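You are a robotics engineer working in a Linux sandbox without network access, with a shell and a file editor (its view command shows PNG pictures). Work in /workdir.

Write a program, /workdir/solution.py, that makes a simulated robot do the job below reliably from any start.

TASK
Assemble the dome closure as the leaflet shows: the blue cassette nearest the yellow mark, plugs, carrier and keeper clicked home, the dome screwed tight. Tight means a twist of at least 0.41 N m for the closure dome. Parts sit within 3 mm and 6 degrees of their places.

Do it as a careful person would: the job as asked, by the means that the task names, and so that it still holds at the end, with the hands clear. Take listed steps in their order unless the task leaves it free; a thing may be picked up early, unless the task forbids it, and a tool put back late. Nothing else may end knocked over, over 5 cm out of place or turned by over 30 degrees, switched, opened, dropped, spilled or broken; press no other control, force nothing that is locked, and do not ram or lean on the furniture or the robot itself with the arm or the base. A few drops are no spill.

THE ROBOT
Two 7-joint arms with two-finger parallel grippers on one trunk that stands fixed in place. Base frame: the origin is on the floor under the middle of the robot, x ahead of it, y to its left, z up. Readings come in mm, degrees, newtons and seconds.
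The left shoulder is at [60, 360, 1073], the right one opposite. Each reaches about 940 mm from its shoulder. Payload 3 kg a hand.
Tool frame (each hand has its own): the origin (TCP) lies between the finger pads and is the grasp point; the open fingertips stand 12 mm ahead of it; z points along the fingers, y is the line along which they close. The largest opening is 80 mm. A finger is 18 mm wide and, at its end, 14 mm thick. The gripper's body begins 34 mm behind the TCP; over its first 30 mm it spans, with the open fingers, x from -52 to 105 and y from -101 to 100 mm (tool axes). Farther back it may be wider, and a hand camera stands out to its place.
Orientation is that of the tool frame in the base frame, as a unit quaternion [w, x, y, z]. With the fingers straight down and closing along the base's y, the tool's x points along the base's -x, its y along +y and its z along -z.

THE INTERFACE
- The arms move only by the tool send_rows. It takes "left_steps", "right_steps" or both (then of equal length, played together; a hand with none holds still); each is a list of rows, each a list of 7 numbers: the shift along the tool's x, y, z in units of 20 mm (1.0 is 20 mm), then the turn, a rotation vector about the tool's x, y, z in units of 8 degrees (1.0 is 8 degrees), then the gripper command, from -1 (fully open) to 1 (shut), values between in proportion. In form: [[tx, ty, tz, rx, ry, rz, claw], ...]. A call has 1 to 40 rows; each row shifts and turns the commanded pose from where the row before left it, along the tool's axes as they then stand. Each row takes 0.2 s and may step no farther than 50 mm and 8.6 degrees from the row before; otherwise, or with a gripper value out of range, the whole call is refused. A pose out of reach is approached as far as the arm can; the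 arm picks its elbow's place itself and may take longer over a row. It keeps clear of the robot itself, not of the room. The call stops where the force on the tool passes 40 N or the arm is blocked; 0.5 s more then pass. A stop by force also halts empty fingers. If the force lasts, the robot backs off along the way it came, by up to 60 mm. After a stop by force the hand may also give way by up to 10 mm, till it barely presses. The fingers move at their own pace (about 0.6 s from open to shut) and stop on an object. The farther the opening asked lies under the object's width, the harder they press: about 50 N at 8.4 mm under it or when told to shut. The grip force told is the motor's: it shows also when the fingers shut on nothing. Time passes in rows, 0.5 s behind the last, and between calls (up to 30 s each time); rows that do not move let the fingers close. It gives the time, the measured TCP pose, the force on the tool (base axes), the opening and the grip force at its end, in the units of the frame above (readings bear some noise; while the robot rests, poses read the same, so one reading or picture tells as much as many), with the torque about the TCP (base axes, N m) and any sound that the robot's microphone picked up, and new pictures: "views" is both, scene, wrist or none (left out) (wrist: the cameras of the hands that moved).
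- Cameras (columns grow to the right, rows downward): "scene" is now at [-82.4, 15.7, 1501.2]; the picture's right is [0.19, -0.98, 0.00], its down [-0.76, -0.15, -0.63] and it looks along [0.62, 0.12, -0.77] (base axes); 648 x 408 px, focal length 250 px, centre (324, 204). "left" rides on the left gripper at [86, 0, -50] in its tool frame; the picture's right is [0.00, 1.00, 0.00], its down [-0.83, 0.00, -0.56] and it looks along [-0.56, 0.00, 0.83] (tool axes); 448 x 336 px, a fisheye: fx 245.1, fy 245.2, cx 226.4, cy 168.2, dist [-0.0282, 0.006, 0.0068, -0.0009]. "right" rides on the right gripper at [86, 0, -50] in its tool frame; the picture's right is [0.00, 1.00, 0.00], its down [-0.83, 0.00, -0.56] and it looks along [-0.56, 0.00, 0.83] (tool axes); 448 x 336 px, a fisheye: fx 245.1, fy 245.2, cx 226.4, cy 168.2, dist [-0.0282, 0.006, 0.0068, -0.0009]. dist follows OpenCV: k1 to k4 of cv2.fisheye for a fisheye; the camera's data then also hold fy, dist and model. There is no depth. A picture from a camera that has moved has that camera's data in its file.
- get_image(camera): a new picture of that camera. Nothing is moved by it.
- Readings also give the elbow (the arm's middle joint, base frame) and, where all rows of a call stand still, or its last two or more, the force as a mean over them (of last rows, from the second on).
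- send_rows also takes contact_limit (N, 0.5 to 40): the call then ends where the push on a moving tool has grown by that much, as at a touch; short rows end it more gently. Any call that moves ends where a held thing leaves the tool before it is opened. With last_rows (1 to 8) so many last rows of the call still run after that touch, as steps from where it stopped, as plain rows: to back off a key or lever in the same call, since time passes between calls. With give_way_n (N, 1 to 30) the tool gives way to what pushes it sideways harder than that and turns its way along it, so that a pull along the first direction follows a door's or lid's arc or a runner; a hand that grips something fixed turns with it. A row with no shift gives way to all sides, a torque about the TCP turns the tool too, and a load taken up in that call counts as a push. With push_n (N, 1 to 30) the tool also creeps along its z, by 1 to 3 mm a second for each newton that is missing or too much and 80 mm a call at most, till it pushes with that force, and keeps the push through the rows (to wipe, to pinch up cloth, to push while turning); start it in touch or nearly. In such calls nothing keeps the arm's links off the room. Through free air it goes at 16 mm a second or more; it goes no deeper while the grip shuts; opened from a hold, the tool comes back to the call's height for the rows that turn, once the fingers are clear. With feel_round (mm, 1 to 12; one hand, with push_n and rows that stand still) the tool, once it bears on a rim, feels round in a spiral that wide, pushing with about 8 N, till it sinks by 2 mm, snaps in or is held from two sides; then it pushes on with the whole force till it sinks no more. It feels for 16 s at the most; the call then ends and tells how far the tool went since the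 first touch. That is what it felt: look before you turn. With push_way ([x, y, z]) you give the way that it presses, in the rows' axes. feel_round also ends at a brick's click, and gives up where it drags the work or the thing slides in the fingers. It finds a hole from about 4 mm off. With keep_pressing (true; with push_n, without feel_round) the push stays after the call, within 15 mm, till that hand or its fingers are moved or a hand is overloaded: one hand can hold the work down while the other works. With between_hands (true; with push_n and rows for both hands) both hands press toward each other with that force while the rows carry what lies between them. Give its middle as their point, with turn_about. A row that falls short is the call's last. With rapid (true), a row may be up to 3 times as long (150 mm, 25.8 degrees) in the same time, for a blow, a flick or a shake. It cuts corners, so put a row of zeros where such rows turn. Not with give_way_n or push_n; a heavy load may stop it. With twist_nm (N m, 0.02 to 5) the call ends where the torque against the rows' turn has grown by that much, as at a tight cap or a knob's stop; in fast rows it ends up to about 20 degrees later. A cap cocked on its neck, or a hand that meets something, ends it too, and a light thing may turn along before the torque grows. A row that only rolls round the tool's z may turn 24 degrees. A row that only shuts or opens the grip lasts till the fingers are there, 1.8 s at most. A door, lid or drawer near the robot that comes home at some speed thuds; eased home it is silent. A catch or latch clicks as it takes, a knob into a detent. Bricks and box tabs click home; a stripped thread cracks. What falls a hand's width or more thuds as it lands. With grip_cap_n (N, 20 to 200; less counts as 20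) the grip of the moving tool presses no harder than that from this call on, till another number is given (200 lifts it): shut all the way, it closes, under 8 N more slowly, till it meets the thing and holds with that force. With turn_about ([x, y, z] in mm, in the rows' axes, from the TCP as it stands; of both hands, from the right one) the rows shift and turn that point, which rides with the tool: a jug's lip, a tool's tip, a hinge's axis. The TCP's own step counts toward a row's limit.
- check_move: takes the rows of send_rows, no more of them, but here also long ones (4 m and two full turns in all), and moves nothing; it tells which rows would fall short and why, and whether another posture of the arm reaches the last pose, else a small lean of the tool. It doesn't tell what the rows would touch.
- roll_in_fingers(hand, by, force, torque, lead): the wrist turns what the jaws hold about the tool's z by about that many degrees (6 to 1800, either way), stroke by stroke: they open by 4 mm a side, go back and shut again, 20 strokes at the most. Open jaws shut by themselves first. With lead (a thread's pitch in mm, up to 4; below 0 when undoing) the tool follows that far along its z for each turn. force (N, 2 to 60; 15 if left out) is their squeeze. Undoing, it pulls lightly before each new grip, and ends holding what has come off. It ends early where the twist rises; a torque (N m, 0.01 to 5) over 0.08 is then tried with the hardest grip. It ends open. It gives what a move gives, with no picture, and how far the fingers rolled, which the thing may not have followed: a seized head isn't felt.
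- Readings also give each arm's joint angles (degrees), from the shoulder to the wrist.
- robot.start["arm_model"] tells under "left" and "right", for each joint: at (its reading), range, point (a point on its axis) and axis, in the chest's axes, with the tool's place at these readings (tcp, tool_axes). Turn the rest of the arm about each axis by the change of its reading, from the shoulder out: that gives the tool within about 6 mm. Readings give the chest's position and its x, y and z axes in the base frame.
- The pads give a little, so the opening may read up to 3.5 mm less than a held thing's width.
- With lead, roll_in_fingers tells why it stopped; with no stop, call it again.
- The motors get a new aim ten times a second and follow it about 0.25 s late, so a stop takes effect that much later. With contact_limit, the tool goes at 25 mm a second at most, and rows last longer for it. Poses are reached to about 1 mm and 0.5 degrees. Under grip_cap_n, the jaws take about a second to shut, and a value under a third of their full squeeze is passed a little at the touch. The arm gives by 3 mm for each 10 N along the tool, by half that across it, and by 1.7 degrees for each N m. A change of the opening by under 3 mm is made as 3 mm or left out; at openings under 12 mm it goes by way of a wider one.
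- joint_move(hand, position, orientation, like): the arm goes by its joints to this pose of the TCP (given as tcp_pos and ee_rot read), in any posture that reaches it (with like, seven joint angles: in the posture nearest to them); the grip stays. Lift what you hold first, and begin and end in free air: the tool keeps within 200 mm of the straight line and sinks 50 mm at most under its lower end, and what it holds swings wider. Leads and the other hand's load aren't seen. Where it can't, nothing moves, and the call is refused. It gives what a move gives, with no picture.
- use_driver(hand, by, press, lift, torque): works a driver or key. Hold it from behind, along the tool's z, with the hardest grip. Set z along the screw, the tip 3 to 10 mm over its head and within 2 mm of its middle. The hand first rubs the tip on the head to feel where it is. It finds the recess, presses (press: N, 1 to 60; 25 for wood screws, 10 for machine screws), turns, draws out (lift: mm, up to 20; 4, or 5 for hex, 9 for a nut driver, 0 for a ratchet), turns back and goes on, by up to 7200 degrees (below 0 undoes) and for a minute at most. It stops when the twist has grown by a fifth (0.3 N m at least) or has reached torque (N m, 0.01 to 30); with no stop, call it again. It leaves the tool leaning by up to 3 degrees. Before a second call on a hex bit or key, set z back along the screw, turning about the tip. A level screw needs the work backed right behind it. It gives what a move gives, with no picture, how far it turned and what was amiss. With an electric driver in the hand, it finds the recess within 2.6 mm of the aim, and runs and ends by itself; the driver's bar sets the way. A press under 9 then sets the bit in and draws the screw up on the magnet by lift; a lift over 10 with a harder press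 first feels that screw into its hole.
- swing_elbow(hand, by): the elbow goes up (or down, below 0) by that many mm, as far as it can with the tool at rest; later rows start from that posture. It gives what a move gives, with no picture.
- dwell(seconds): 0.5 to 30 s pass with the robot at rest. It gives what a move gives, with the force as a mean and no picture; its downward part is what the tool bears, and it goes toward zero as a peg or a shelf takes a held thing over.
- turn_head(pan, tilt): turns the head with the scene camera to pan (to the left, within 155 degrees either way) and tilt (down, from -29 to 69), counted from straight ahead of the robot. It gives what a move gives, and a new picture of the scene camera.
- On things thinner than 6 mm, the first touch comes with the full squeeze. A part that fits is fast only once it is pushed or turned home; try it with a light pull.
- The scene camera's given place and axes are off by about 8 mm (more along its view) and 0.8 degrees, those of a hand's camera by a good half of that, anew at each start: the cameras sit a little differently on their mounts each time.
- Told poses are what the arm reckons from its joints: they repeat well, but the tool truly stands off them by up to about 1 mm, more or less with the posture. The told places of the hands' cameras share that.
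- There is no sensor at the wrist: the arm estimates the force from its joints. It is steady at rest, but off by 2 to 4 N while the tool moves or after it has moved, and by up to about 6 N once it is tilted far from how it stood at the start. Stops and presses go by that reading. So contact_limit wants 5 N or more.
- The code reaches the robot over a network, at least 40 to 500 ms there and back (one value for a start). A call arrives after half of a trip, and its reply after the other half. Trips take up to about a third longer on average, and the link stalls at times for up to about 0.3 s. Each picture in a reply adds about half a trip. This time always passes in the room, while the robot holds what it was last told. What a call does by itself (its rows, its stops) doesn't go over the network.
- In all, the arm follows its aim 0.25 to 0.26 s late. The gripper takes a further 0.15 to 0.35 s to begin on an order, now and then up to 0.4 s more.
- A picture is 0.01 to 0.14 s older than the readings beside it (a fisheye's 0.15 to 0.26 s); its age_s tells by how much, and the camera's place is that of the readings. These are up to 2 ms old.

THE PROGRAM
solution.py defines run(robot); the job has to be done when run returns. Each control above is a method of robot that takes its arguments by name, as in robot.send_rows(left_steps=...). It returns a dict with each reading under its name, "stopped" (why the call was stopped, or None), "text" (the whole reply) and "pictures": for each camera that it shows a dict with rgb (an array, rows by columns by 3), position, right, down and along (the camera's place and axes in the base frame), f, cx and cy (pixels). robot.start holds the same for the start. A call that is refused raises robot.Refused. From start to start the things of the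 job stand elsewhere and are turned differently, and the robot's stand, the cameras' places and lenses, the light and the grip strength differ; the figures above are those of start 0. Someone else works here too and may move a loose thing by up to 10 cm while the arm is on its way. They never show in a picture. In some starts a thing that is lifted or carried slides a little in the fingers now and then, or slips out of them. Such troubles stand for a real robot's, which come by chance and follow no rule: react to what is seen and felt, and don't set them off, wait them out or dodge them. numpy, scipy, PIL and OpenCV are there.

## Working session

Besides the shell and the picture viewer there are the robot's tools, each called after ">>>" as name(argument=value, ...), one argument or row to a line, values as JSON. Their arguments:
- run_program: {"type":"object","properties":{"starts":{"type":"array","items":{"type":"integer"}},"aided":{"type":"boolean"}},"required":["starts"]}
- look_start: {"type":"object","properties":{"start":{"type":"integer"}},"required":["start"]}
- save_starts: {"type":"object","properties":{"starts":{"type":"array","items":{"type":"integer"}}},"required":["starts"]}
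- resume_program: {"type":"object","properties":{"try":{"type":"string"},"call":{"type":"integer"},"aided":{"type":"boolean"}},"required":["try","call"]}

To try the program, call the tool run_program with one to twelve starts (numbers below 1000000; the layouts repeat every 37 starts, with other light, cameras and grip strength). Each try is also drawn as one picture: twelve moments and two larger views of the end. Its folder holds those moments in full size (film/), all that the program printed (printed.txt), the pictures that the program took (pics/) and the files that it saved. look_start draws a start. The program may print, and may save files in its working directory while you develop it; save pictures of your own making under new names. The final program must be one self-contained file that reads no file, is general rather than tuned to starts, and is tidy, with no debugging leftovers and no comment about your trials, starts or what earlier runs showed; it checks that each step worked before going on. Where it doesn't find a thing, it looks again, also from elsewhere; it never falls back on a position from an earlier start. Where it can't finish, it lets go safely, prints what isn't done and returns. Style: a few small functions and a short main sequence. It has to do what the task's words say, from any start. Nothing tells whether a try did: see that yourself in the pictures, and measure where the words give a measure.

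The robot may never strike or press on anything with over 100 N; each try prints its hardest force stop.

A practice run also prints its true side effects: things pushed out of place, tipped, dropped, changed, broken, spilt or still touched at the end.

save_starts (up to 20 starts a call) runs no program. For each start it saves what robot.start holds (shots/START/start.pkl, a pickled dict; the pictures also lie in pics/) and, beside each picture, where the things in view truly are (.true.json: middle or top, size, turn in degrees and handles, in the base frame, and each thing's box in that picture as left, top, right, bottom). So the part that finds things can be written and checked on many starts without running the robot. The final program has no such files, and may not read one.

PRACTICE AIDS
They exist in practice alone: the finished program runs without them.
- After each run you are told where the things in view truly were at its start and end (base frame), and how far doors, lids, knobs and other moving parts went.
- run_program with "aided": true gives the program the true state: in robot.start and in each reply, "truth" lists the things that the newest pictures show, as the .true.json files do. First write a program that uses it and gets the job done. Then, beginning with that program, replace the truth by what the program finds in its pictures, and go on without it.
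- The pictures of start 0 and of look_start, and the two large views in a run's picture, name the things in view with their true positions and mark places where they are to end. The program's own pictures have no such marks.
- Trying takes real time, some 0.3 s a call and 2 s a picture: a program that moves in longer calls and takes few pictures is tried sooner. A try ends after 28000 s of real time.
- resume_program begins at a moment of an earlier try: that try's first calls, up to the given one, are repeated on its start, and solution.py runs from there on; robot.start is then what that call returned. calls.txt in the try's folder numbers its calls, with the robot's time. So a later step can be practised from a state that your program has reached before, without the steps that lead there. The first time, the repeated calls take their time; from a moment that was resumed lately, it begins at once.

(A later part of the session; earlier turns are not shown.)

```bash
cd /workdir/dev; cat p00*.py p10*.py p20*.py
```

```text
"""Assembles the dome closure: ring, plugs, carrier, cassettes, keeper, dome."""
from collections import namedtuple
from contextlib import suppress
from copy import copy
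from functools import cached_property, lru_cache, reduce
from itertools import islice, permutations, product
from operator import itemgetter

import cv2
import numpy as np
from scipy.fft import irfft2, rfft2
from scipy.spatial.transform import Rotation


# ---------------------------------------------------------------- geometry
# Lengths are in mm, angles in degrees; a pose is a 4 x 4 matrix.

TABLE = 740.0
UP = np.array([0.0, 0.0, 1.0])
inv = np.linalg.inv


def unit(v):
    v = np.asarray(v, float)
    return v / np.maximum(np.linalg.norm(v, axis=-1, keepdims=True), 1e-9)


def shift(x=0.0, y=0.0, z=0.0):
    pose = np.eye(4)
    pose[:3, 3] = x, y, z
    return pose


def turn(x=0.0, y=0.0, z=0.0):
    pose = np.eye(4)
    pose[:3, :3] = cv2.Rodrigues(np.radians([float(x), float(y), float(z)]))[0]
    return pose


def nudge(six):
    return shift(*six[:3]) @ turn(*six[3:6])


def turn_between(a, b):
    """Rotation vector that takes pose a to pose b, in a's axes."""
    return Rotation.from_matrix(a[:3, :3].T @ b[:3, :3]).as_rotvec(degrees=True)


def apply(pose, points):
    return np.asarray(points, float) @ pose[:3, :3].T + pose[:3, 3]


def lifted(pose, height):
    return shift(z=height) @ pose


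def apart(a, b):
    """How far poses differ, with a degree counted as 2 mm."""
    return np.linalg.norm((a - b)[..., :3, :] * [81, 81, 81, 1], axis=(-2, -1))


def lean(pose):
    """How far a tool's fingers are from pointing straight down."""
    return np.degrees(np.arccos(np.clip(-pose[..., 2, 2], -1, 1)))


def box(x0, x1, y0, y1, z0, z1, solid=True, seen=True):
    low, high = np.array([x0, y0, z0], float), np.array([x1, y1, z1], float)
    return Block(False, (low + high) / 2, np.abs(high - low) / 2, solid, seen)


def cyl(r, z0, z1, x=0.0, y=0.0, solid=True, seen=True):
    return Block(True, np.array([x, y, (z0 + z1) / 2]), np.array([r, r, (z1 - z0) / 2]), solid, seen)


Block = namedtuple("Block", "round mid half solid seen")


class Shape:
    """Boxes and upright cylinders, added or cut away in turn; 'seen' ones give edges to match."""

    def __init__(self, *blocks):
        self.blocks = blocks
        low = np.min([b.mid - b.half for b in blocks], axis=0)
        high = np.max([b.mid + b.half for b in blocks], axis=0)
        self.mid, self.half = (low + high) / 2, (high - low) / 2
        self.cell = max(self.half.max() / 14, 1.2)

    def distance(self, points):
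        result = np.full(points.shape[:-1], 1e6)
        for b in self.blocks:
            d = np.abs(points - b.mid)
            if b.round:
                parts = [np.hypot(d[..., 0], d[..., 1]) - b.half[0], d[..., 2] - b.half[2]]
            else:
                parts = [d[..., i] - b.half[i] for i in range(3)]
            d = np.sqrt(sum(np.maximum(p, 0) ** 2 for p in parts)) + np.minimum(reduce(np.maximum, parts), 0)
            result = np.minimum(result, d) if b.solid else np.maximum(result, -d)
        return result

    def _spread(self, length):
        n = max(int(length / min(0.8 * self.cell, 2.5)), 1)
        return (np.arange(n) + 0.5) / n * 2 - 1

    @cached_property
    def creases(self):
        """Points on the sharp outer edges, and the edges' directions there."""
        points, ways = [], []
        for b in (b for b in self.blocks if b.seen):
            if b.round:
                for end, a in product((-1, 1), np.pi * self._spread(2 * np.pi * b.half[0])):
                    points.append(b.mid + b.half * [np.cos(a), np.sin(a), end])
                    ways.append([-np.sin(a), np.cos(a), 0])
                continue
            for axis, s, t in product(range(3), (-1, 1), (-1, 1)):
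                for u in self._spread(2 * b.half[axis]):
                    points.append(b.mid + b.half * np.roll([u, s, t], axis))
                    ways.append(np.eye(3)[axis])
        points, ways = np.array(points), np.array(ways)
        a = unit(np.cross(ways, UP) + np.abs(ways[:, 2:]) * [1, 0, 0])
        b = np.cross(ways, a)
        filled = sum(self.distance(points + 0.2 * (s * a + t * b)) < 0 for s, t in product((-1, 1), repeat=2))
        return points[filled == 1], ways[filled == 1]

    @cached_property
    def skin(self):
        """Points on the solid blocks' edges and flanks, for finding collisions."""
        points = []
        for b in (b for b in self.blocks if b.solid):
            if b.round:
                angles, heights = np.arange(24) * np.pi / 12, np.linspace(-1, 1, 2 + int(b.half[2] / 10))
                points += [b.mid + b.half * [np.cos(a), np.sin(a), h] for a, h in product(angles, heights)]
            else:
                points += [b.mid + b.half * np.roll([u, s, t], axis) for axis, s, t in product(range(3), (-1, 1), (-1, 1))
                           for u in np.linspace(-1, 1, 3 + int(b.half[axis] / 5))]
        return np.array(points)

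    @cached_property
    def cloud(self):
        """Points that lie densely over the whole surface, for drawing silhouettes."""
        grid = np.stack(np.meshgrid(*(np.linspace(m - h, m + h, 2 + int(3 * h / self.cell))
                                      for m, h in zip(self.mid, self.half - 0.2))), -1).reshape(-1, 3)
        return grid[np.abs(self.distance(grid) / self.cell + 0.4) < 0.4]

    @cached_property
    def facets(self):
        """Some points scattered over the outer surface, and the normals there."""
        points = self.mid + (self.half + 1) * np.random.default_rng(0).uniform(-1, 1, (20000, 3))
        points = points[np.abs(self.distance(points) - 0.5) < 0.5]
        normals = unit(np.transpose([self.distance(points + d) - self.distance(points - d) for d in 0.1 * np.eye(3)]))
        points -= 1.3 * normals
        outer = ((normals * (points - self.mid)).sum(1) > 0) & (self.distance(points) < -0.1)
        return points[outer][:200], normals[outer][:200]

    def gap(self, pose, other, other_pose, enough=40.0):
        """The distance to another shape (below 0 where they overlap), counted up to 'enough'."""
        result, relative = enough, inv(other_pose) @ pose
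        for a, b, a_in_b in ((self, other, relative), (other, self, inv(relative))):
            points = apply(a_in_b, a.skin)
            near = (np.abs(points - b.mid) < b.half + result).all(1)
            result = b.distance(points[near]).min(initial=result)
        return result

    def levelled(self, pose):
        """The pose, tipped about the shape's middle till it lies on its nearest side."""
        axis = max([*pose[:3, :3].T, *-pose[:3, :3].T], key=itemgetter(2))
        tip = turn(*unit(np.cross(axis, UP)) * np.degrees(np.arccos(min(axis[2], 1))))
        return shift(*apply(pose, self.mid)) @ tip @ shift(*-apply(pose, self.mid)) @ pose

    def grounded(self, pose):
        """The pose, raised or lowered till the shape just touches the table."""
        return lifted(pose, TABLE - apply(pose, self.skin)[:, 2].min())

    def outline(self, eye):
        """The creases, and the cylinders' flanks as seen from the eye."""
        points, ways = map(list, self.creases)
        for b in (b for b in self.blocks if b.round and b.solid and b.seen):
            d = eye[:2] - b.mid[:2]
            if np.hypot(*d) > 1.05 * b.half[0]:
                for side, u in product((-1, 1), self._spread(2 * b.half[2])):
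                    a = np.arctan2(d[1], d[0]) + side * np.arccos(b.half[0] / np.hypot(*d))
                    points.append(b.mid + b.half * [np.cos(a), np.sin(a), u])
                    ways.append(UP)
        return np.array(points), np.array(ways)

    def crossed(self, starts, ways, reach):
        """Whether each ray passes through the shape within its reach."""
        ways = np.where(np.abs(ways) < 1e-9, 1e-9, ways)
        a, b = (self.mid - self.half - starts) / ways, (self.mid + self.half - starts) / ways
        enter = np.maximum(np.minimum(a, b).max(1), 0)
        leave = np.minimum(np.maximum(a, b).min(1), reach)
        hit = enter < leave
        depth = enter[hit, None] + (leave - enter)[hit, None] * np.linspace(0.02, 1, 40) ** 1.6
        hit[hit] = (self.distance(starts[hit, None] + depth[..., None] * ways[hit, None]) < -0.12).any(1)
        return hit


# ---------------------------------------------------------------- the parts
# Each part's frame has its origin under its middle and stands as the part is assembled.
# The base's lugs lie along its x; its yellow mark is on the -y side.

BASE = Shape(
    cyl(45, 0, 16, seen=False), cyl(53, 16, 23.6, seen=False), cyl(42, 23.6, 42, seen=False),
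    box(-57, 57, -11, 11, 4, 23.6, seen=False), box(-93, 93, -11, 11, 4, 23.6),
    cyl(3.9, 4, 23.6, x=82.1, solid=False), cyl(3.9, 4, 23.6, x=-82.1, solid=False),
    cyl(40, 42, 44.3), box(-32.2, 32.2, -18.2, 18.2, 44.3, 52), box(-30.5, 30.5, -16.5, 16.5, 44.3, 52, solid=False),
    *(cyl(r, 44.3, 51.2, y=y, solid=r > 8) for y in (-29, 29) for r in (9.2, 7.2)))
RING = Shape(cyl(49, 0, 8), cyl(42.9, 0, 8, solid=False))
PLUG = Shape(cyl(6, 0, 7.9), cyl(7.95, 7.9, 21.5))
CARRIER = Shape(box(-29, 29, -15, 15, 0, 67.6), box(-21.1, 21.1, -15, 15, 9.5, 67.6, solid=False))
CASSETTE = Shape(box(-24.5, 24.5, -3, 3, 0, 79.8))
KEEPER = Shape(box(-27.9, 27.9, -15.4, 15.4, 0, 13.7), box(-25.4, 25.4, -12.9, 12.9, 0, 10, solid=False))
DOME = Shape(cyl(47, 0, 116), cyl(43.7, 0, 112, solid=False), cyl(47, 116, 118, seen=False),
             cyl(41, 118, 125, seen=False), cyl(31, 125, 130, seen=False), cyl(21.9, 130, 144))
STAND = Shape(box(-36, 36, -64, 64, 0, 8), *(box(-28.2, 28.2, y - 6.5, y + 6.5, 8, 26) for y in (-42, 0, 42)))
LEAFLET = Shape(box(-210.3, 210.3, 0, 2, 3.5, 306.5), box(-210, 210, 2, 80, 40, 290, seen=False),
                *(box(-201, 201, 0, 0.5, z, z + 87, solid=False) for z in (11.5, 99.5, 187.5)))

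# The edges of one finger that its hand's camera sees, from the face of its pad.
FINGER_EDGES = np.array([
    [8.59, 1.01, 9.23, 8.69, 8.01, 9.28], [8.79, 9.48, -4.5, 8.55, 9.47, 8.49],
    [-8.93, 1.0, -5.83, -9.05, 6.99, -5.91], [7.0, 8.13, -6.32, -7.0, 8.12, -6.31],
    [8.84, 9.2, -8.18, 9.8, 15.78, -19.65], [8.74, 14.31, 8.0, 8.73, 14.47, -3.99],
    [9.22, 16.03, -7.35, 9.74, 24.23, -20.49], [-9.46, 9.18, -8.14, -10.39, 14.56, -17.22]]).reshape(-1, 2, 3)
CAMERA_MOUNT = shift(86, 0, -50.6) @ turn(y=-34.2) @ turn(z=90)


class Fingers(Shape):
    """A hand's fingers and body, in its tool frame."""

    def __init__(self, opening):
        self.pad = opening / 2
        steps = ((0, 15.5, -7, 12.2), (7, 22, -16, -7), (11, 27, -36, -16))
        super().__init__(box(-22, 22, -103, 103, -110, -33),
                         *(box(-10, 10, s * (self.pad + a - 0.5), s * (self.pad + b), z0, z1)
                           for s in (-1, 1) for a, b, z0, z1 in steps))

    def outline(self, eye):
        ends = FINGER_EDGES + [0, self.pad, 0]
        a, b = np.concatenate([ends, ends * [1, -1, 1]]).transpose(1, 0, 2)
        t = np.linspace(0, 1, 10)[:, None, None]
        return (a + t * (b - a)).reshape(-1, 3), np.tile(unit(b - a), (10, 1))
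```

```bash
cd /workdir/dev; cat p30*.py p40*.py
```

```text
# ---------------------------------------------------------------- measuring poses in pictures

CREASE = 0.3
Fit = namedtuple("Fit", "pose quality count")


def sample(image, pixels, how=cv2.INTER_CUBIC):
    p = np.atleast_2d(*np.clip(np.moveaxis(pixels, -1, 0), -1e4, 1e4).astype(np.float32))
    return cv2.remap(image, *p, how, borderMode=cv2.BORDER_REPLICATE)


def tints(rgb):
    """Each pixel's lightness, redness and blueness against the table's, which is the warmest common colour."""
    values = np.log(rgb + 4) @ np.float32([[1 / 12, 1, 0], [1 / 12, -1, -1], [1 / 12, 0, 1]])
    bright, reds, blues = values[values[..., 0] > 0.9], np.arange(-0.1, 0.24, 0.01), np.arange(-0.33, 0.02, 0.01)
    counts = cv2.GaussianBlur(np.histogram2d(*bright.T[1:], [reds, blues])[0], (0, 0), 1.5)
    blue, red = cv2.minMaxLoc(counts * np.exp(5 * reds[1:, None] - 10 * blues[1:]))[3]
    table = bright[np.linalg.norm(bright[:, 1:] - [reds[red], blues[blue]], axis=1) < 0.04]
    return np.maximum(values - np.median(table if len(table) else values[0], 0), np.float32([-0.3, -9, -9]))


class View:
    """A hand camera's picture with its pose, and the shapes (with their poses) that may hide things in it."""

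    def __init__(self, picture, pose, blockers=()):
        self.lens, self.pose, self.eye, self.blockers = picture, pose, pose[:3, 3], list(blockers)
        self.rgb = cv2.GaussianBlur(picture["rgb"].astype(np.float32), (0, 0), 0.7)
        self.tints, self.twins = tints(self.rgb), []

    def toward(self, thing, *blockers):
        """This view, with all the other things as blockers too."""
        view = copy(self)
        view.blockers = [*self.blockers, *blockers, *((t.shape, t.pose) for t in thing.others)]
        return view

    def only_for(self, thing):
        """Likewise, and other things of about its colour also blank out what lies before them."""
        view = self.toward(thing)
        view.twins = [t.shape for t in thing.others if np.linalg.norm(np.subtract(t.colour, thing.colour)) < 0.3]
        return view

    def project(self, points):
        lens, c = self.lens, (points - self.eye) @ self.pose[:3, :3]
        r = np.hypot(c[..., 0], c[..., 1])
        angle = np.arctan2(r, c[..., 2])
        scale = angle * np.polyval([*lens["dist"][::-1], 1], np.minimum(angle, 1.5) ** 2) / np.maximum(r, 1e-9)
        return c[..., :2] * scale[..., None] * [lens["f"], lens["fy"]] + [lens["cx"], lens["cy"]]

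    def shows(self, pixels):
        middle = np.array(self.rgb.shape[1::-1]) / 2
        return (np.abs(pixels - middle) < middle - 4).all(-1) & (np.linalg.norm(pixels - middle, axis=-1) < 240)

    def likeness(self, points, *colours):
        """How much the picture has one of these colours where the points lie, from 0 to 1."""
        seen, best = sample(self.tints, self.project(points)), 0
        for colour in colours:
            scale = np.minimum(np.linalg.norm(seen, axis=-1), 0.6 * np.linalg.norm(colour)) if any(colour) else 0.15
            best = np.maximum(best, 1 / (1 + (np.linalg.norm(seen - colour, axis=-1) / (scale + 1e-6)) ** 4))
        return best

    def hidden(self, points, blockers):
        ways, reach = unit(self.eye - points), np.linalg.norm(self.eye - points, axis=1)
        result = np.zeros(len(points), bool)
        for shape, pose in blockers:
            result |= shape.crossed(apply(inv(pose), points), ways @ pose[:3, :3], reach)
        return result

    @cached_property
    def depths(self):
        """Roughly how far each pixel sees before one of the known things is in the way."""
        result = np.full(self.rgb.shape[:2], 1e4, np.float32)
        for shape, pose in self.blockers:
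            points = apply(pose, shape.cloud)
            pixels, far = self.project(points), np.linalg.norm(points - self.eye, axis=1)
            keep = self.shows(pixels)
            if keep.any():
                own = np.full_like(result, 1e4)
                column, row = pixels[keep].astype(int).T
                np.minimum.at(own, (row, column), np.float32(far[keep]) * (shape not in self.twins))
                dot = int(shape.cell * self.lens["f"] / np.median(far[keep]) * 0.45) * 2 + 3
                result = np.minimum(result, cv2.erode(own, np.ones((dot, dot))))
        return result

    def sees(self, points):
        pixels, far = self.project(points), np.linalg.norm(points - self.eye, axis=-1)
        return self.shows(pixels) & (sample(self.depths, pixels, cv2.INTER_NEAREST) > far)

    def edges(self, shape, pose):
        """The shape's visible edge points (in its frame), their pixels, the edges' normals there, and their weights.

        An edge counts for less where it is foreshortened, and where it is only a crease within the outline.
        """
        eye = apply(inv(pose), self.eye)
        points, ways = shape.outline(eye)
        pixels, rays = self.project(apply(pose, points)), unit(points - eye)
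        along = self.project(apply(pose, points + 0.1 * ways)) - pixels
        keep, weights = self.shows(pixels), np.ones(len(points))
        if not isinstance(shape, Fingers):
            keep[keep] = ~self.hidden(apply(pose, points[keep]), [(shape, pose), *self.blockers])
            weights = np.linalg.norm(np.cross(ways, rays), axis=1) * np.where(shape.distance(points + rays) < 0, CREASE, 1)
        return points[keep], pixels[keep], unit(along[keep])[:, ::-1] * [-1, 1], weights[keep]

    def contrast(self, pixels, normals, span):
        """Colour change per pixel along each normal, at half-pixel offsets within the span."""
        offsets = np.arange(-2 * span - 1, 2 * span + 2) / 2
        line = pixels[:, None] + offsets[:, None] * normals[:, None]
        side = normals[:, None, ::-1] * [1, -1]
        profile = sum(sample(self.rgb, line + k * side) for k in (-1, 0, 1)) / 3
        return offsets[1:-1], np.linalg.norm(profile[:, 2:] - profile[:, :-2], axis=2)


def nearest_edges(offsets, contrast, reach):
    """For each profile, the offset of the likeliest edge and a weight for its strength."""
    before, at, after = contrast[:, :-2], contrast[:, 1:-1], contrast[:, 2:]
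    score = at / (at + 15) * ((at > before) & (at >= after)) * np.exp(-0.5 * (offsets[1:-1] / reach) ** 2)
    pick = np.arange(len(score)), score.argmax(1)
    a, b, c = before[pick], at[pick], after[pick]
    fine = np.clip(0.25 * (a - c) / np.minimum(a - 2 * b + c, -1e-6), -0.25, 0.25)
    return offsets[1:-1][pick[1]] + fine, b ** 2 / (b ** 2 + 10 ** 2) * (score[pick] > 0)


def linearise(sights, place, x, span):
    """Contrast profiles across the model's edges, how each edge moves with the six freedoms, and its share."""
    profiles, slopes, shares = [], [], []
    for view, shape, offset in sights:
        points, pixels, normals, weights = view.edges(shape, place(x) @ offset)
        if len(points):
            offsets, contrast = view.contrast(pixels, normals, span)
            moved = [view.project(apply(place(x + 0.01 * d) @ offset, points)) for d in np.eye(6)]
            profiles.append(contrast)
            slopes.append(((np.array(moved) - pixels) * normals).sum(-1).T / 0.01)
            shares += list(weights)
    return (offsets, np.vstack(profiles), np.vstack(slopes), np.divide(shares, sum(shares))) if profiles else None


def best_guess(offsets, contrast, slopes, shares, slack):
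    """Of many random displacements, the one that lays the most model edges on picture edges."""
    peaks = cv2.dilate(contrast, np.ones((1, 5))) <= contrast
    score = cv2.GaussianBlur((peaks * contrast / (contrast + 15)).astype(np.float32), (11, 1), 2.2) * 5.5
    rng, best = np.random.default_rng(0), np.zeros(6)
    for spread in (1.0, 0.25):
        tries = best + rng.normal(size=(2500, 6)) * slack * spread * np.linspace(0, 1.3, 2500)[:, None] ** 0.5
        column = np.clip(np.rint((tries @ slopes.T - offsets[0]) * 2).astype(int), 0, len(offsets) - 1)
        total = score[np.arange(len(score)), column] @ shares - 0.004 * ((tries / slack) ** 2).sum(1)
        best = tries[total.argmax()]
    return best


def refine(sights, pose, frame, slack, search=16, worth=25):
    """Fits a pose to the edges in the sights (view, shape, offset); slack is its doubt along and about frame's axes.

    Neighbouring edge points err alike, so together they count for no more than 'worth' separate ones.
    """
    slack, rest, x = np.array(slack, float), inv(frame) @ pose, np.zeros(6)

    def place(x):
        return frame @ nudge(x) @ rest

    model = linearise(sights, place, x, search) if search else None
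    if model:
        x = best_guess(*model, slack)
    for reach in (2.0, 1.3, 0.9, 0.9):
        model = linearise(sights, place, x, 5)
        if not model:
            return Fit(pose, 0.0, 0)
        found, strength = nearest_edges(*model[:2], reach)
        slopes, shares, step = *model[2:], np.zeros(6)
        for _ in range(5):
            doubt = (1 + ((slopes @ step - found) / (0.6 * reach)) ** 2) ** 2
            weight = 1.2 * min(worth, len(found)) * shares * strength / doubt
            normal = slopes.T @ (slopes * weight[:, None]) + np.diag(slack ** -2)
            step = np.linalg.solve(normal, slopes.T @ (weight * found) - x / slack ** 2)
        x = x + step
    agree = np.abs(slopes @ step - found) < 0.8
    return Fit(place(x), float(shares @ (strength * agree)), len(found))


# ---------------------------------------------------------------- the arms

DOWN = turn(y=180)
HAND = Shape(box(-21, 21, -103, 103, -112, -34), box(-52, -21, -18, 18, -86, -46), cyl(48, -290, -112),
             box(21, 106, -22, 22, -90, -47), box(106, 119, -22, 22, -90, -62))


class Trouble(Exception):
    """A step did not go as it should."""


class Moved(Trouble):
    """A thing is no longer where it was seen."""


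class Lost(Trouble):
    """A thing isn't seen anywhere."""


class Refused(Trouble):
    """The robot won't make a move."""


class Chain:
    """An arm's kinematics, for many postures at once."""

    def __init__(self, model, chest, outward):
        self.rest = np.radians(model["at"])
        self.low, self.high = np.radians(model["range"]).T
        self.low[3] = max(self.low[3], np.radians(20))  # the elbow is stretched out before its stop
        self.points, self.axes = np.add(model["point"], chest), unit(model["axis"])
        self.points[5] -= 90 * outward * self.axes[5]  # in the wrist's housing, which stands out on the inner side
        self.tool = shift(*np.add(model["tcp"], chest))
        self.tool[:3, :3] = Rotation.from_matrix(np.transpose(model["tool_axes"])).as_matrix()

    def forward(self, angles):
        """Tool poses, and a point on and the direction of each joint's axis."""
        pose, points, axes = np.tile(np.eye(4), (len(angles), 1, 1)), [], []
        for point, axis, angle in zip(self.points, self.axes, (angles - self.rest).T[..., None, None]):
            points.append(pose[:, :3, :3] @ point + pose[:, :3, 3])
            axes.append(pose[:, :3, :3] @ axis)
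            k = np.cross(np.eye(3), axis)
            pose[:, :3, :3] = pose[:, :3, :3] @ (np.eye(3) + np.sin(angle) * k + (1 - np.cos(angle)) * k @ k)
            pose[:, :3, 3] = points[-1] - pose[:, :3, :3] @ point
        return pose @ self.tool, np.stack(points, 1), np.stack(axes, 1)

    def strain(self, angles):
        """A cost that grows near the joints' limits and as the elbow swings out, and its slope."""
        half = (self.high - self.low) / 2
        u, swing = (angles - self.low) / half - 1, angles * [0, 0, 1, 0, 0, 0, 0]
        return (2 * u ** 8 + 0.1 * u ** 2 + 0.3 * swing ** 2).sum(1), (16 * u ** 7 + 0.2 * u) / half + 0.6 * swing

    def solve(self, goals, angles):
        """Joint angles for the goals, found from the given ones, and their strain (inf if out of reach)."""
        for ease in [0.12] * 30 + [0] * 6:
            pose, points, axes = self.forward(angles)
            twist = Rotation.from_matrix(goals[:, :3, :3] @ pose[:, :3, :3].transpose(0, 2, 1)).as_rotvec()
            error = np.hstack([(goals - pose)[:, :3, 3] / 300, twist])
            moves = np.concatenate([np.cross(axes, pose[:, None, :3, 3] - points) / 300, axes], 2)
            step = -ease * self.strain(angles)[1].clip(-1, 1)
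            rest = error - (step[:, None] @ moves)[:, 0]
            step += (moves @ np.linalg.solve(moves.transpose(0, 2, 1) @ moves + 0.002 * np.eye(6), rest[..., None]))[..., 0]
            step /= np.maximum(1, np.abs(step).max(1, keepdims=True) / 0.5)
            angles = np.clip(angles + step, self.low + 0.12, self.high - 0.12)
        return angles, np.where(np.linalg.norm(error, axis=1) < 0.003, self.strain(angles)[0], np.inf)

    def postures(self, goals):
        """The least strained joint angles for each goal, and that strain."""
        seeds = self.rest * [1, 1, 0, 1, 0, 1, 0] + np.radians([[0] * 6 + [roll] for roll in (-150, -45, 60)])
        angles, strain = self.solve(np.repeat(goals, 3, axis=0), np.tile(seeds, (len(goals), 1)))
        best = np.arange(len(goals)) * 3 + strain.reshape(-1, 3).argmin(1)
        return angles[best], strain[best]


@lru_cache(maxsize=None)
def fingers(opening):
    return Fingers(opening)


def clearance(things, tool, opening, joints=None, load=None):
    """The least distance of a hand, its forearm (given the joints' points) and its load from the things."""
    bodies = [(HAND, tool), (fingers(round(opening)), tool)] + ([(load.shape, tool @ load.in_hand)] if load else [])
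    least = min(apply(tool, HAND.skin)[:, 2].min() - TABLE, 40)
    for thing in (t for t in things if t.pose is not None and t is not load):
        for shape, pose in bodies:
            least = shape.gap(pose, thing.shape, thing.pose, least) if least > 0 else least
        for end, radius in () if joints is None else ((joints[4], 85), (joints[5], 65)):
            forearm = apply(inv(thing.pose), np.linspace(joints[3], end, 8))
            least = min(least, thing.shape.distance(forearm).min() - radius, end[2] - TABLE - radius)
    return least


class Arm:
    """One arm: its readings, its camera and its moves among the things."""

    def __init__(self, robot, side, things):
        self.robot, self.side, self.things, self.reply = robot, side, things, robot.start
        self.outward = 1 if side == "left" else -1
        self.chain = Chain(robot.start["arm_model"][side], robot.start["chest position"], self.outward)
        self.mount, self.opening, self.load, self.clicked, self.tried = CAMERA_MOUNT, 80.0, None, False, []
        self.home = shift(300, 660 * self.outward, 1130) @ DOWN

    def read(self, name):
        return np.array(self.reply[f"{self.side}_{name}"], float)

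    @property
    def pose(self):
        pose = shift(*self.read("tcp_pos"))
        pose[:3, :3] = Rotation.from_quat(np.roll(self.read("ee_rot"), -1)).as_matrix()
        return pose

    @property
    def width(self):
        return float(self.read("width"))

    @property
    def angles(self):
        return np.radians(self.read("joint angles"))

    def order(self, control, **arguments):
        """Calls one of the robot's controls; returns why it was stopped, if so."""
        try:
            self.reply = control(**arguments)
        except self.robot.Refused as refusal:
            raise Refused(str(refusal))
        self.clicked |= any(word in str(self.reply.get("heard")) for word in ("snap", "click"))
        if self.load:
            self.load.pose = self.pose @ self.load.in_hand
            if "left the tool" in str(self.reply["stopped"]):
                raise Trouble(f"the {self.load.name} has slipped out of the fingers")
        return self.reply["stopped"]

    def send(self, steps, **options):
        """Plays steps (mm and degrees, in the tool's axes); returns why they were stopped, if so."""
        claw = float(np.clip(1 - self.opening / 40, -1, 1))
        rows = [[*map(float, np.divide(step, [20, 20, 20, 8, 8, 8])), claw] for step in steps]
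        return self.order(self.robot.send_rows, **{f"{self.side}_steps": rows}, **options)

    def grip(self, opening, **options):
        self.opening = min(opening, 80.0)
        self.send([np.zeros(6)], **options)
        return self.width

    def glide(self, *goals, pace=25.0, **options):
        """Moves the tool in straight lines through the goals, by 'pace' mm a row; returns why it stopped, if so."""
        steps = []
        for start, goal in zip((self.pose, *goals), goals):
            way, twist = (inv(start) @ goal)[:3, 3], turn_between(start, goal)
            n = int(max(np.linalg.norm(way) / pace, np.linalg.norm(twist) / 8.4)) + 1
            steps += [np.r_[apply(turn(*-twist * i / n), way), twist] / n for i in range(n)]
        for first in range(0, len(steps), 40):
            if self.send(steps[first:first + 40], **options):
                break
        return self.reply["stopped"]

    def move(self, *goals, **options):
        """Glides through the goals and makes sure of arriving; a hand that was pressing gets there at the second go."""
        stopped = self.glide(*goals, **options)
        if not stopped and apart(self.pose, goals[-1]) > 3:
            stopped = self.glide(goals[-1], **options)
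        if stopped or apart(self.pose, goals[-1]) > 8:
            raise Trouble(stopped or f"the {self.side} arm falls short")

    def push(self, force):
        """Presses straight down with this force for a moment."""
        self.send([np.zeros(6)] * 7, push_n=force, push_way=(-self.pose[2, :3]).tolist())
        say(self, f'push{force}')

    def look(self):
        self.send([np.zeros(6)], views="wrist")
        return View(self.reply["pictures"][self.side], self.pose @ self.mount, [(fingers(round(self.width)), self.pose)])

    def headroom(self, tool, joints):
        """How far a pose on the way must be raised to pass everything."""
        for rise in range(0, 330, 15):
            pose = lifted(tool, rise)
            lowest = apply(pose @ self.load.in_hand, self.load.shape.skin)[:, 2].min() if self.load else np.inf
            if min(lowest, pose[2, 3] - 25) > TABLE + 12 and \
                    clearance(self.things, pose, self.width, joints + rise * UP, self.load) > 18:
                return rise
        raise Trouble("no free way")

    def route(self, goal, angles, straight):
        """Stops on the way to the goal, no higher than need be, and their postures."""
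        start = self.pose
        legs = 1 + int(max(np.linalg.norm((goal - start)[:3, 3]) / 160, np.abs(angles - self.angles).max() / 0.7))
        postures = np.linspace(self.angles, angles, 5 * legs + 1)
        path, joints, _ = self.chain.forward(postures)
        offsets = straight * (np.linspace(start[:3, 3], goal[:3, 3], len(path)) - path[:, :3, 3])
        path[:, :3, 3] += offsets
        path[0], path[-1] = start, goal
        rises = [self.headroom(*at) for at in zip(path, joints + offsets[:, None])]
        floor = path[::5, 2, 3] + [max(rises[max(k - 4, 0):k + 5]) for k in range(0, len(path), 5)]
        path[::5, 2, 3] = np.minimum(np.maximum.accumulate(floor), np.maximum.accumulate(floor[::-1])[::-1])
        return path[::5], postures[::5]

    def travel(self, goal, angles=None):
        """Goes over the things to the goal, in short legs so that the arm takes the planned postures."""
        angles = self.chain.postures(goal[None])[0][0] if angles is None else angles
        stops, postures = self.route(goal, angles, straight=True)
        if np.isinf(self.chain.solve(stops, postures)[1]).any():
            note('CURVED', self.side, show(self.pose), show(goal))
            stops, postures = self.route(goal, angles, straight=False)
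        if self.glide(stops[0]):
            raise Trouble(self.reply["stopped"])
        for stop, posture in zip(stops[1:], postures[1:]):
            self.swing(stop, posture)
        self.move(goal, pace=15, contact_limit=12)

    def swing(self, goal, angles):
        """Goes to the goal by the joints, in the posture nearest to these angles; if that is refused, by rows."""
        quaternion = np.roll(Rotation.from_matrix(goal[:3, :3]).as_quat(), 1)
        try:
            stopped = self.order(self.robot.joint_move, hand=self.side, position=goal[:3, 3].tolist(),
                                 orientation=quaternion.tolist(), like=np.degrees(angles).tolist())
        except Refused:
            note('REFUSED', self.side, show(self.pose), show(goal))
            stopped = self.glide(goal, contact_limit=15)
        if stopped:
            raise Trouble(stopped)

    @property
    def parked(self):
        return apart(self.pose, self.home) < 20

    def park(self):
        if not self.parked:
            self.travel(self.home)

    def calibrate(self):
        """Finds how the camera sits on the hand from the edges of its own fingers, turning from a busy background."""
        for heading in (0, -50, 50, -100, 100):
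            if heading:
                self.travel(shift(450, 300 * self.outward, 1080) @ turn(z=heading) @ DOWN)
            sights = []
            for opening in (20, 50, 80):
                self.grip(opening)
                sights.append((View(self.look().lens, CAMERA_MOUNT), Fingers(self.width), np.eye(4)))
            starts = (CAMERA_MOUNT @ shift(*offset) @ inv(CAMERA_MOUNT)
                      for offset in product((-9, -3, 3, 9), (-9, -3, 3, 9), range(-18, 19, 6)))
            fit = max((refine(sights, start, CAMERA_MOUNT, [4, 4, 4, 0.4, 0.4, 0.4], worth=500) for start in starts),
                      key=lambda f: f.quality)
            if fit.quality > 0.66:
                self.mount = inv(fit.pose) @ CAMERA_MOUNT
                return
        raise Trouble(f"the {self.side} camera doesn't show its fingers")
```

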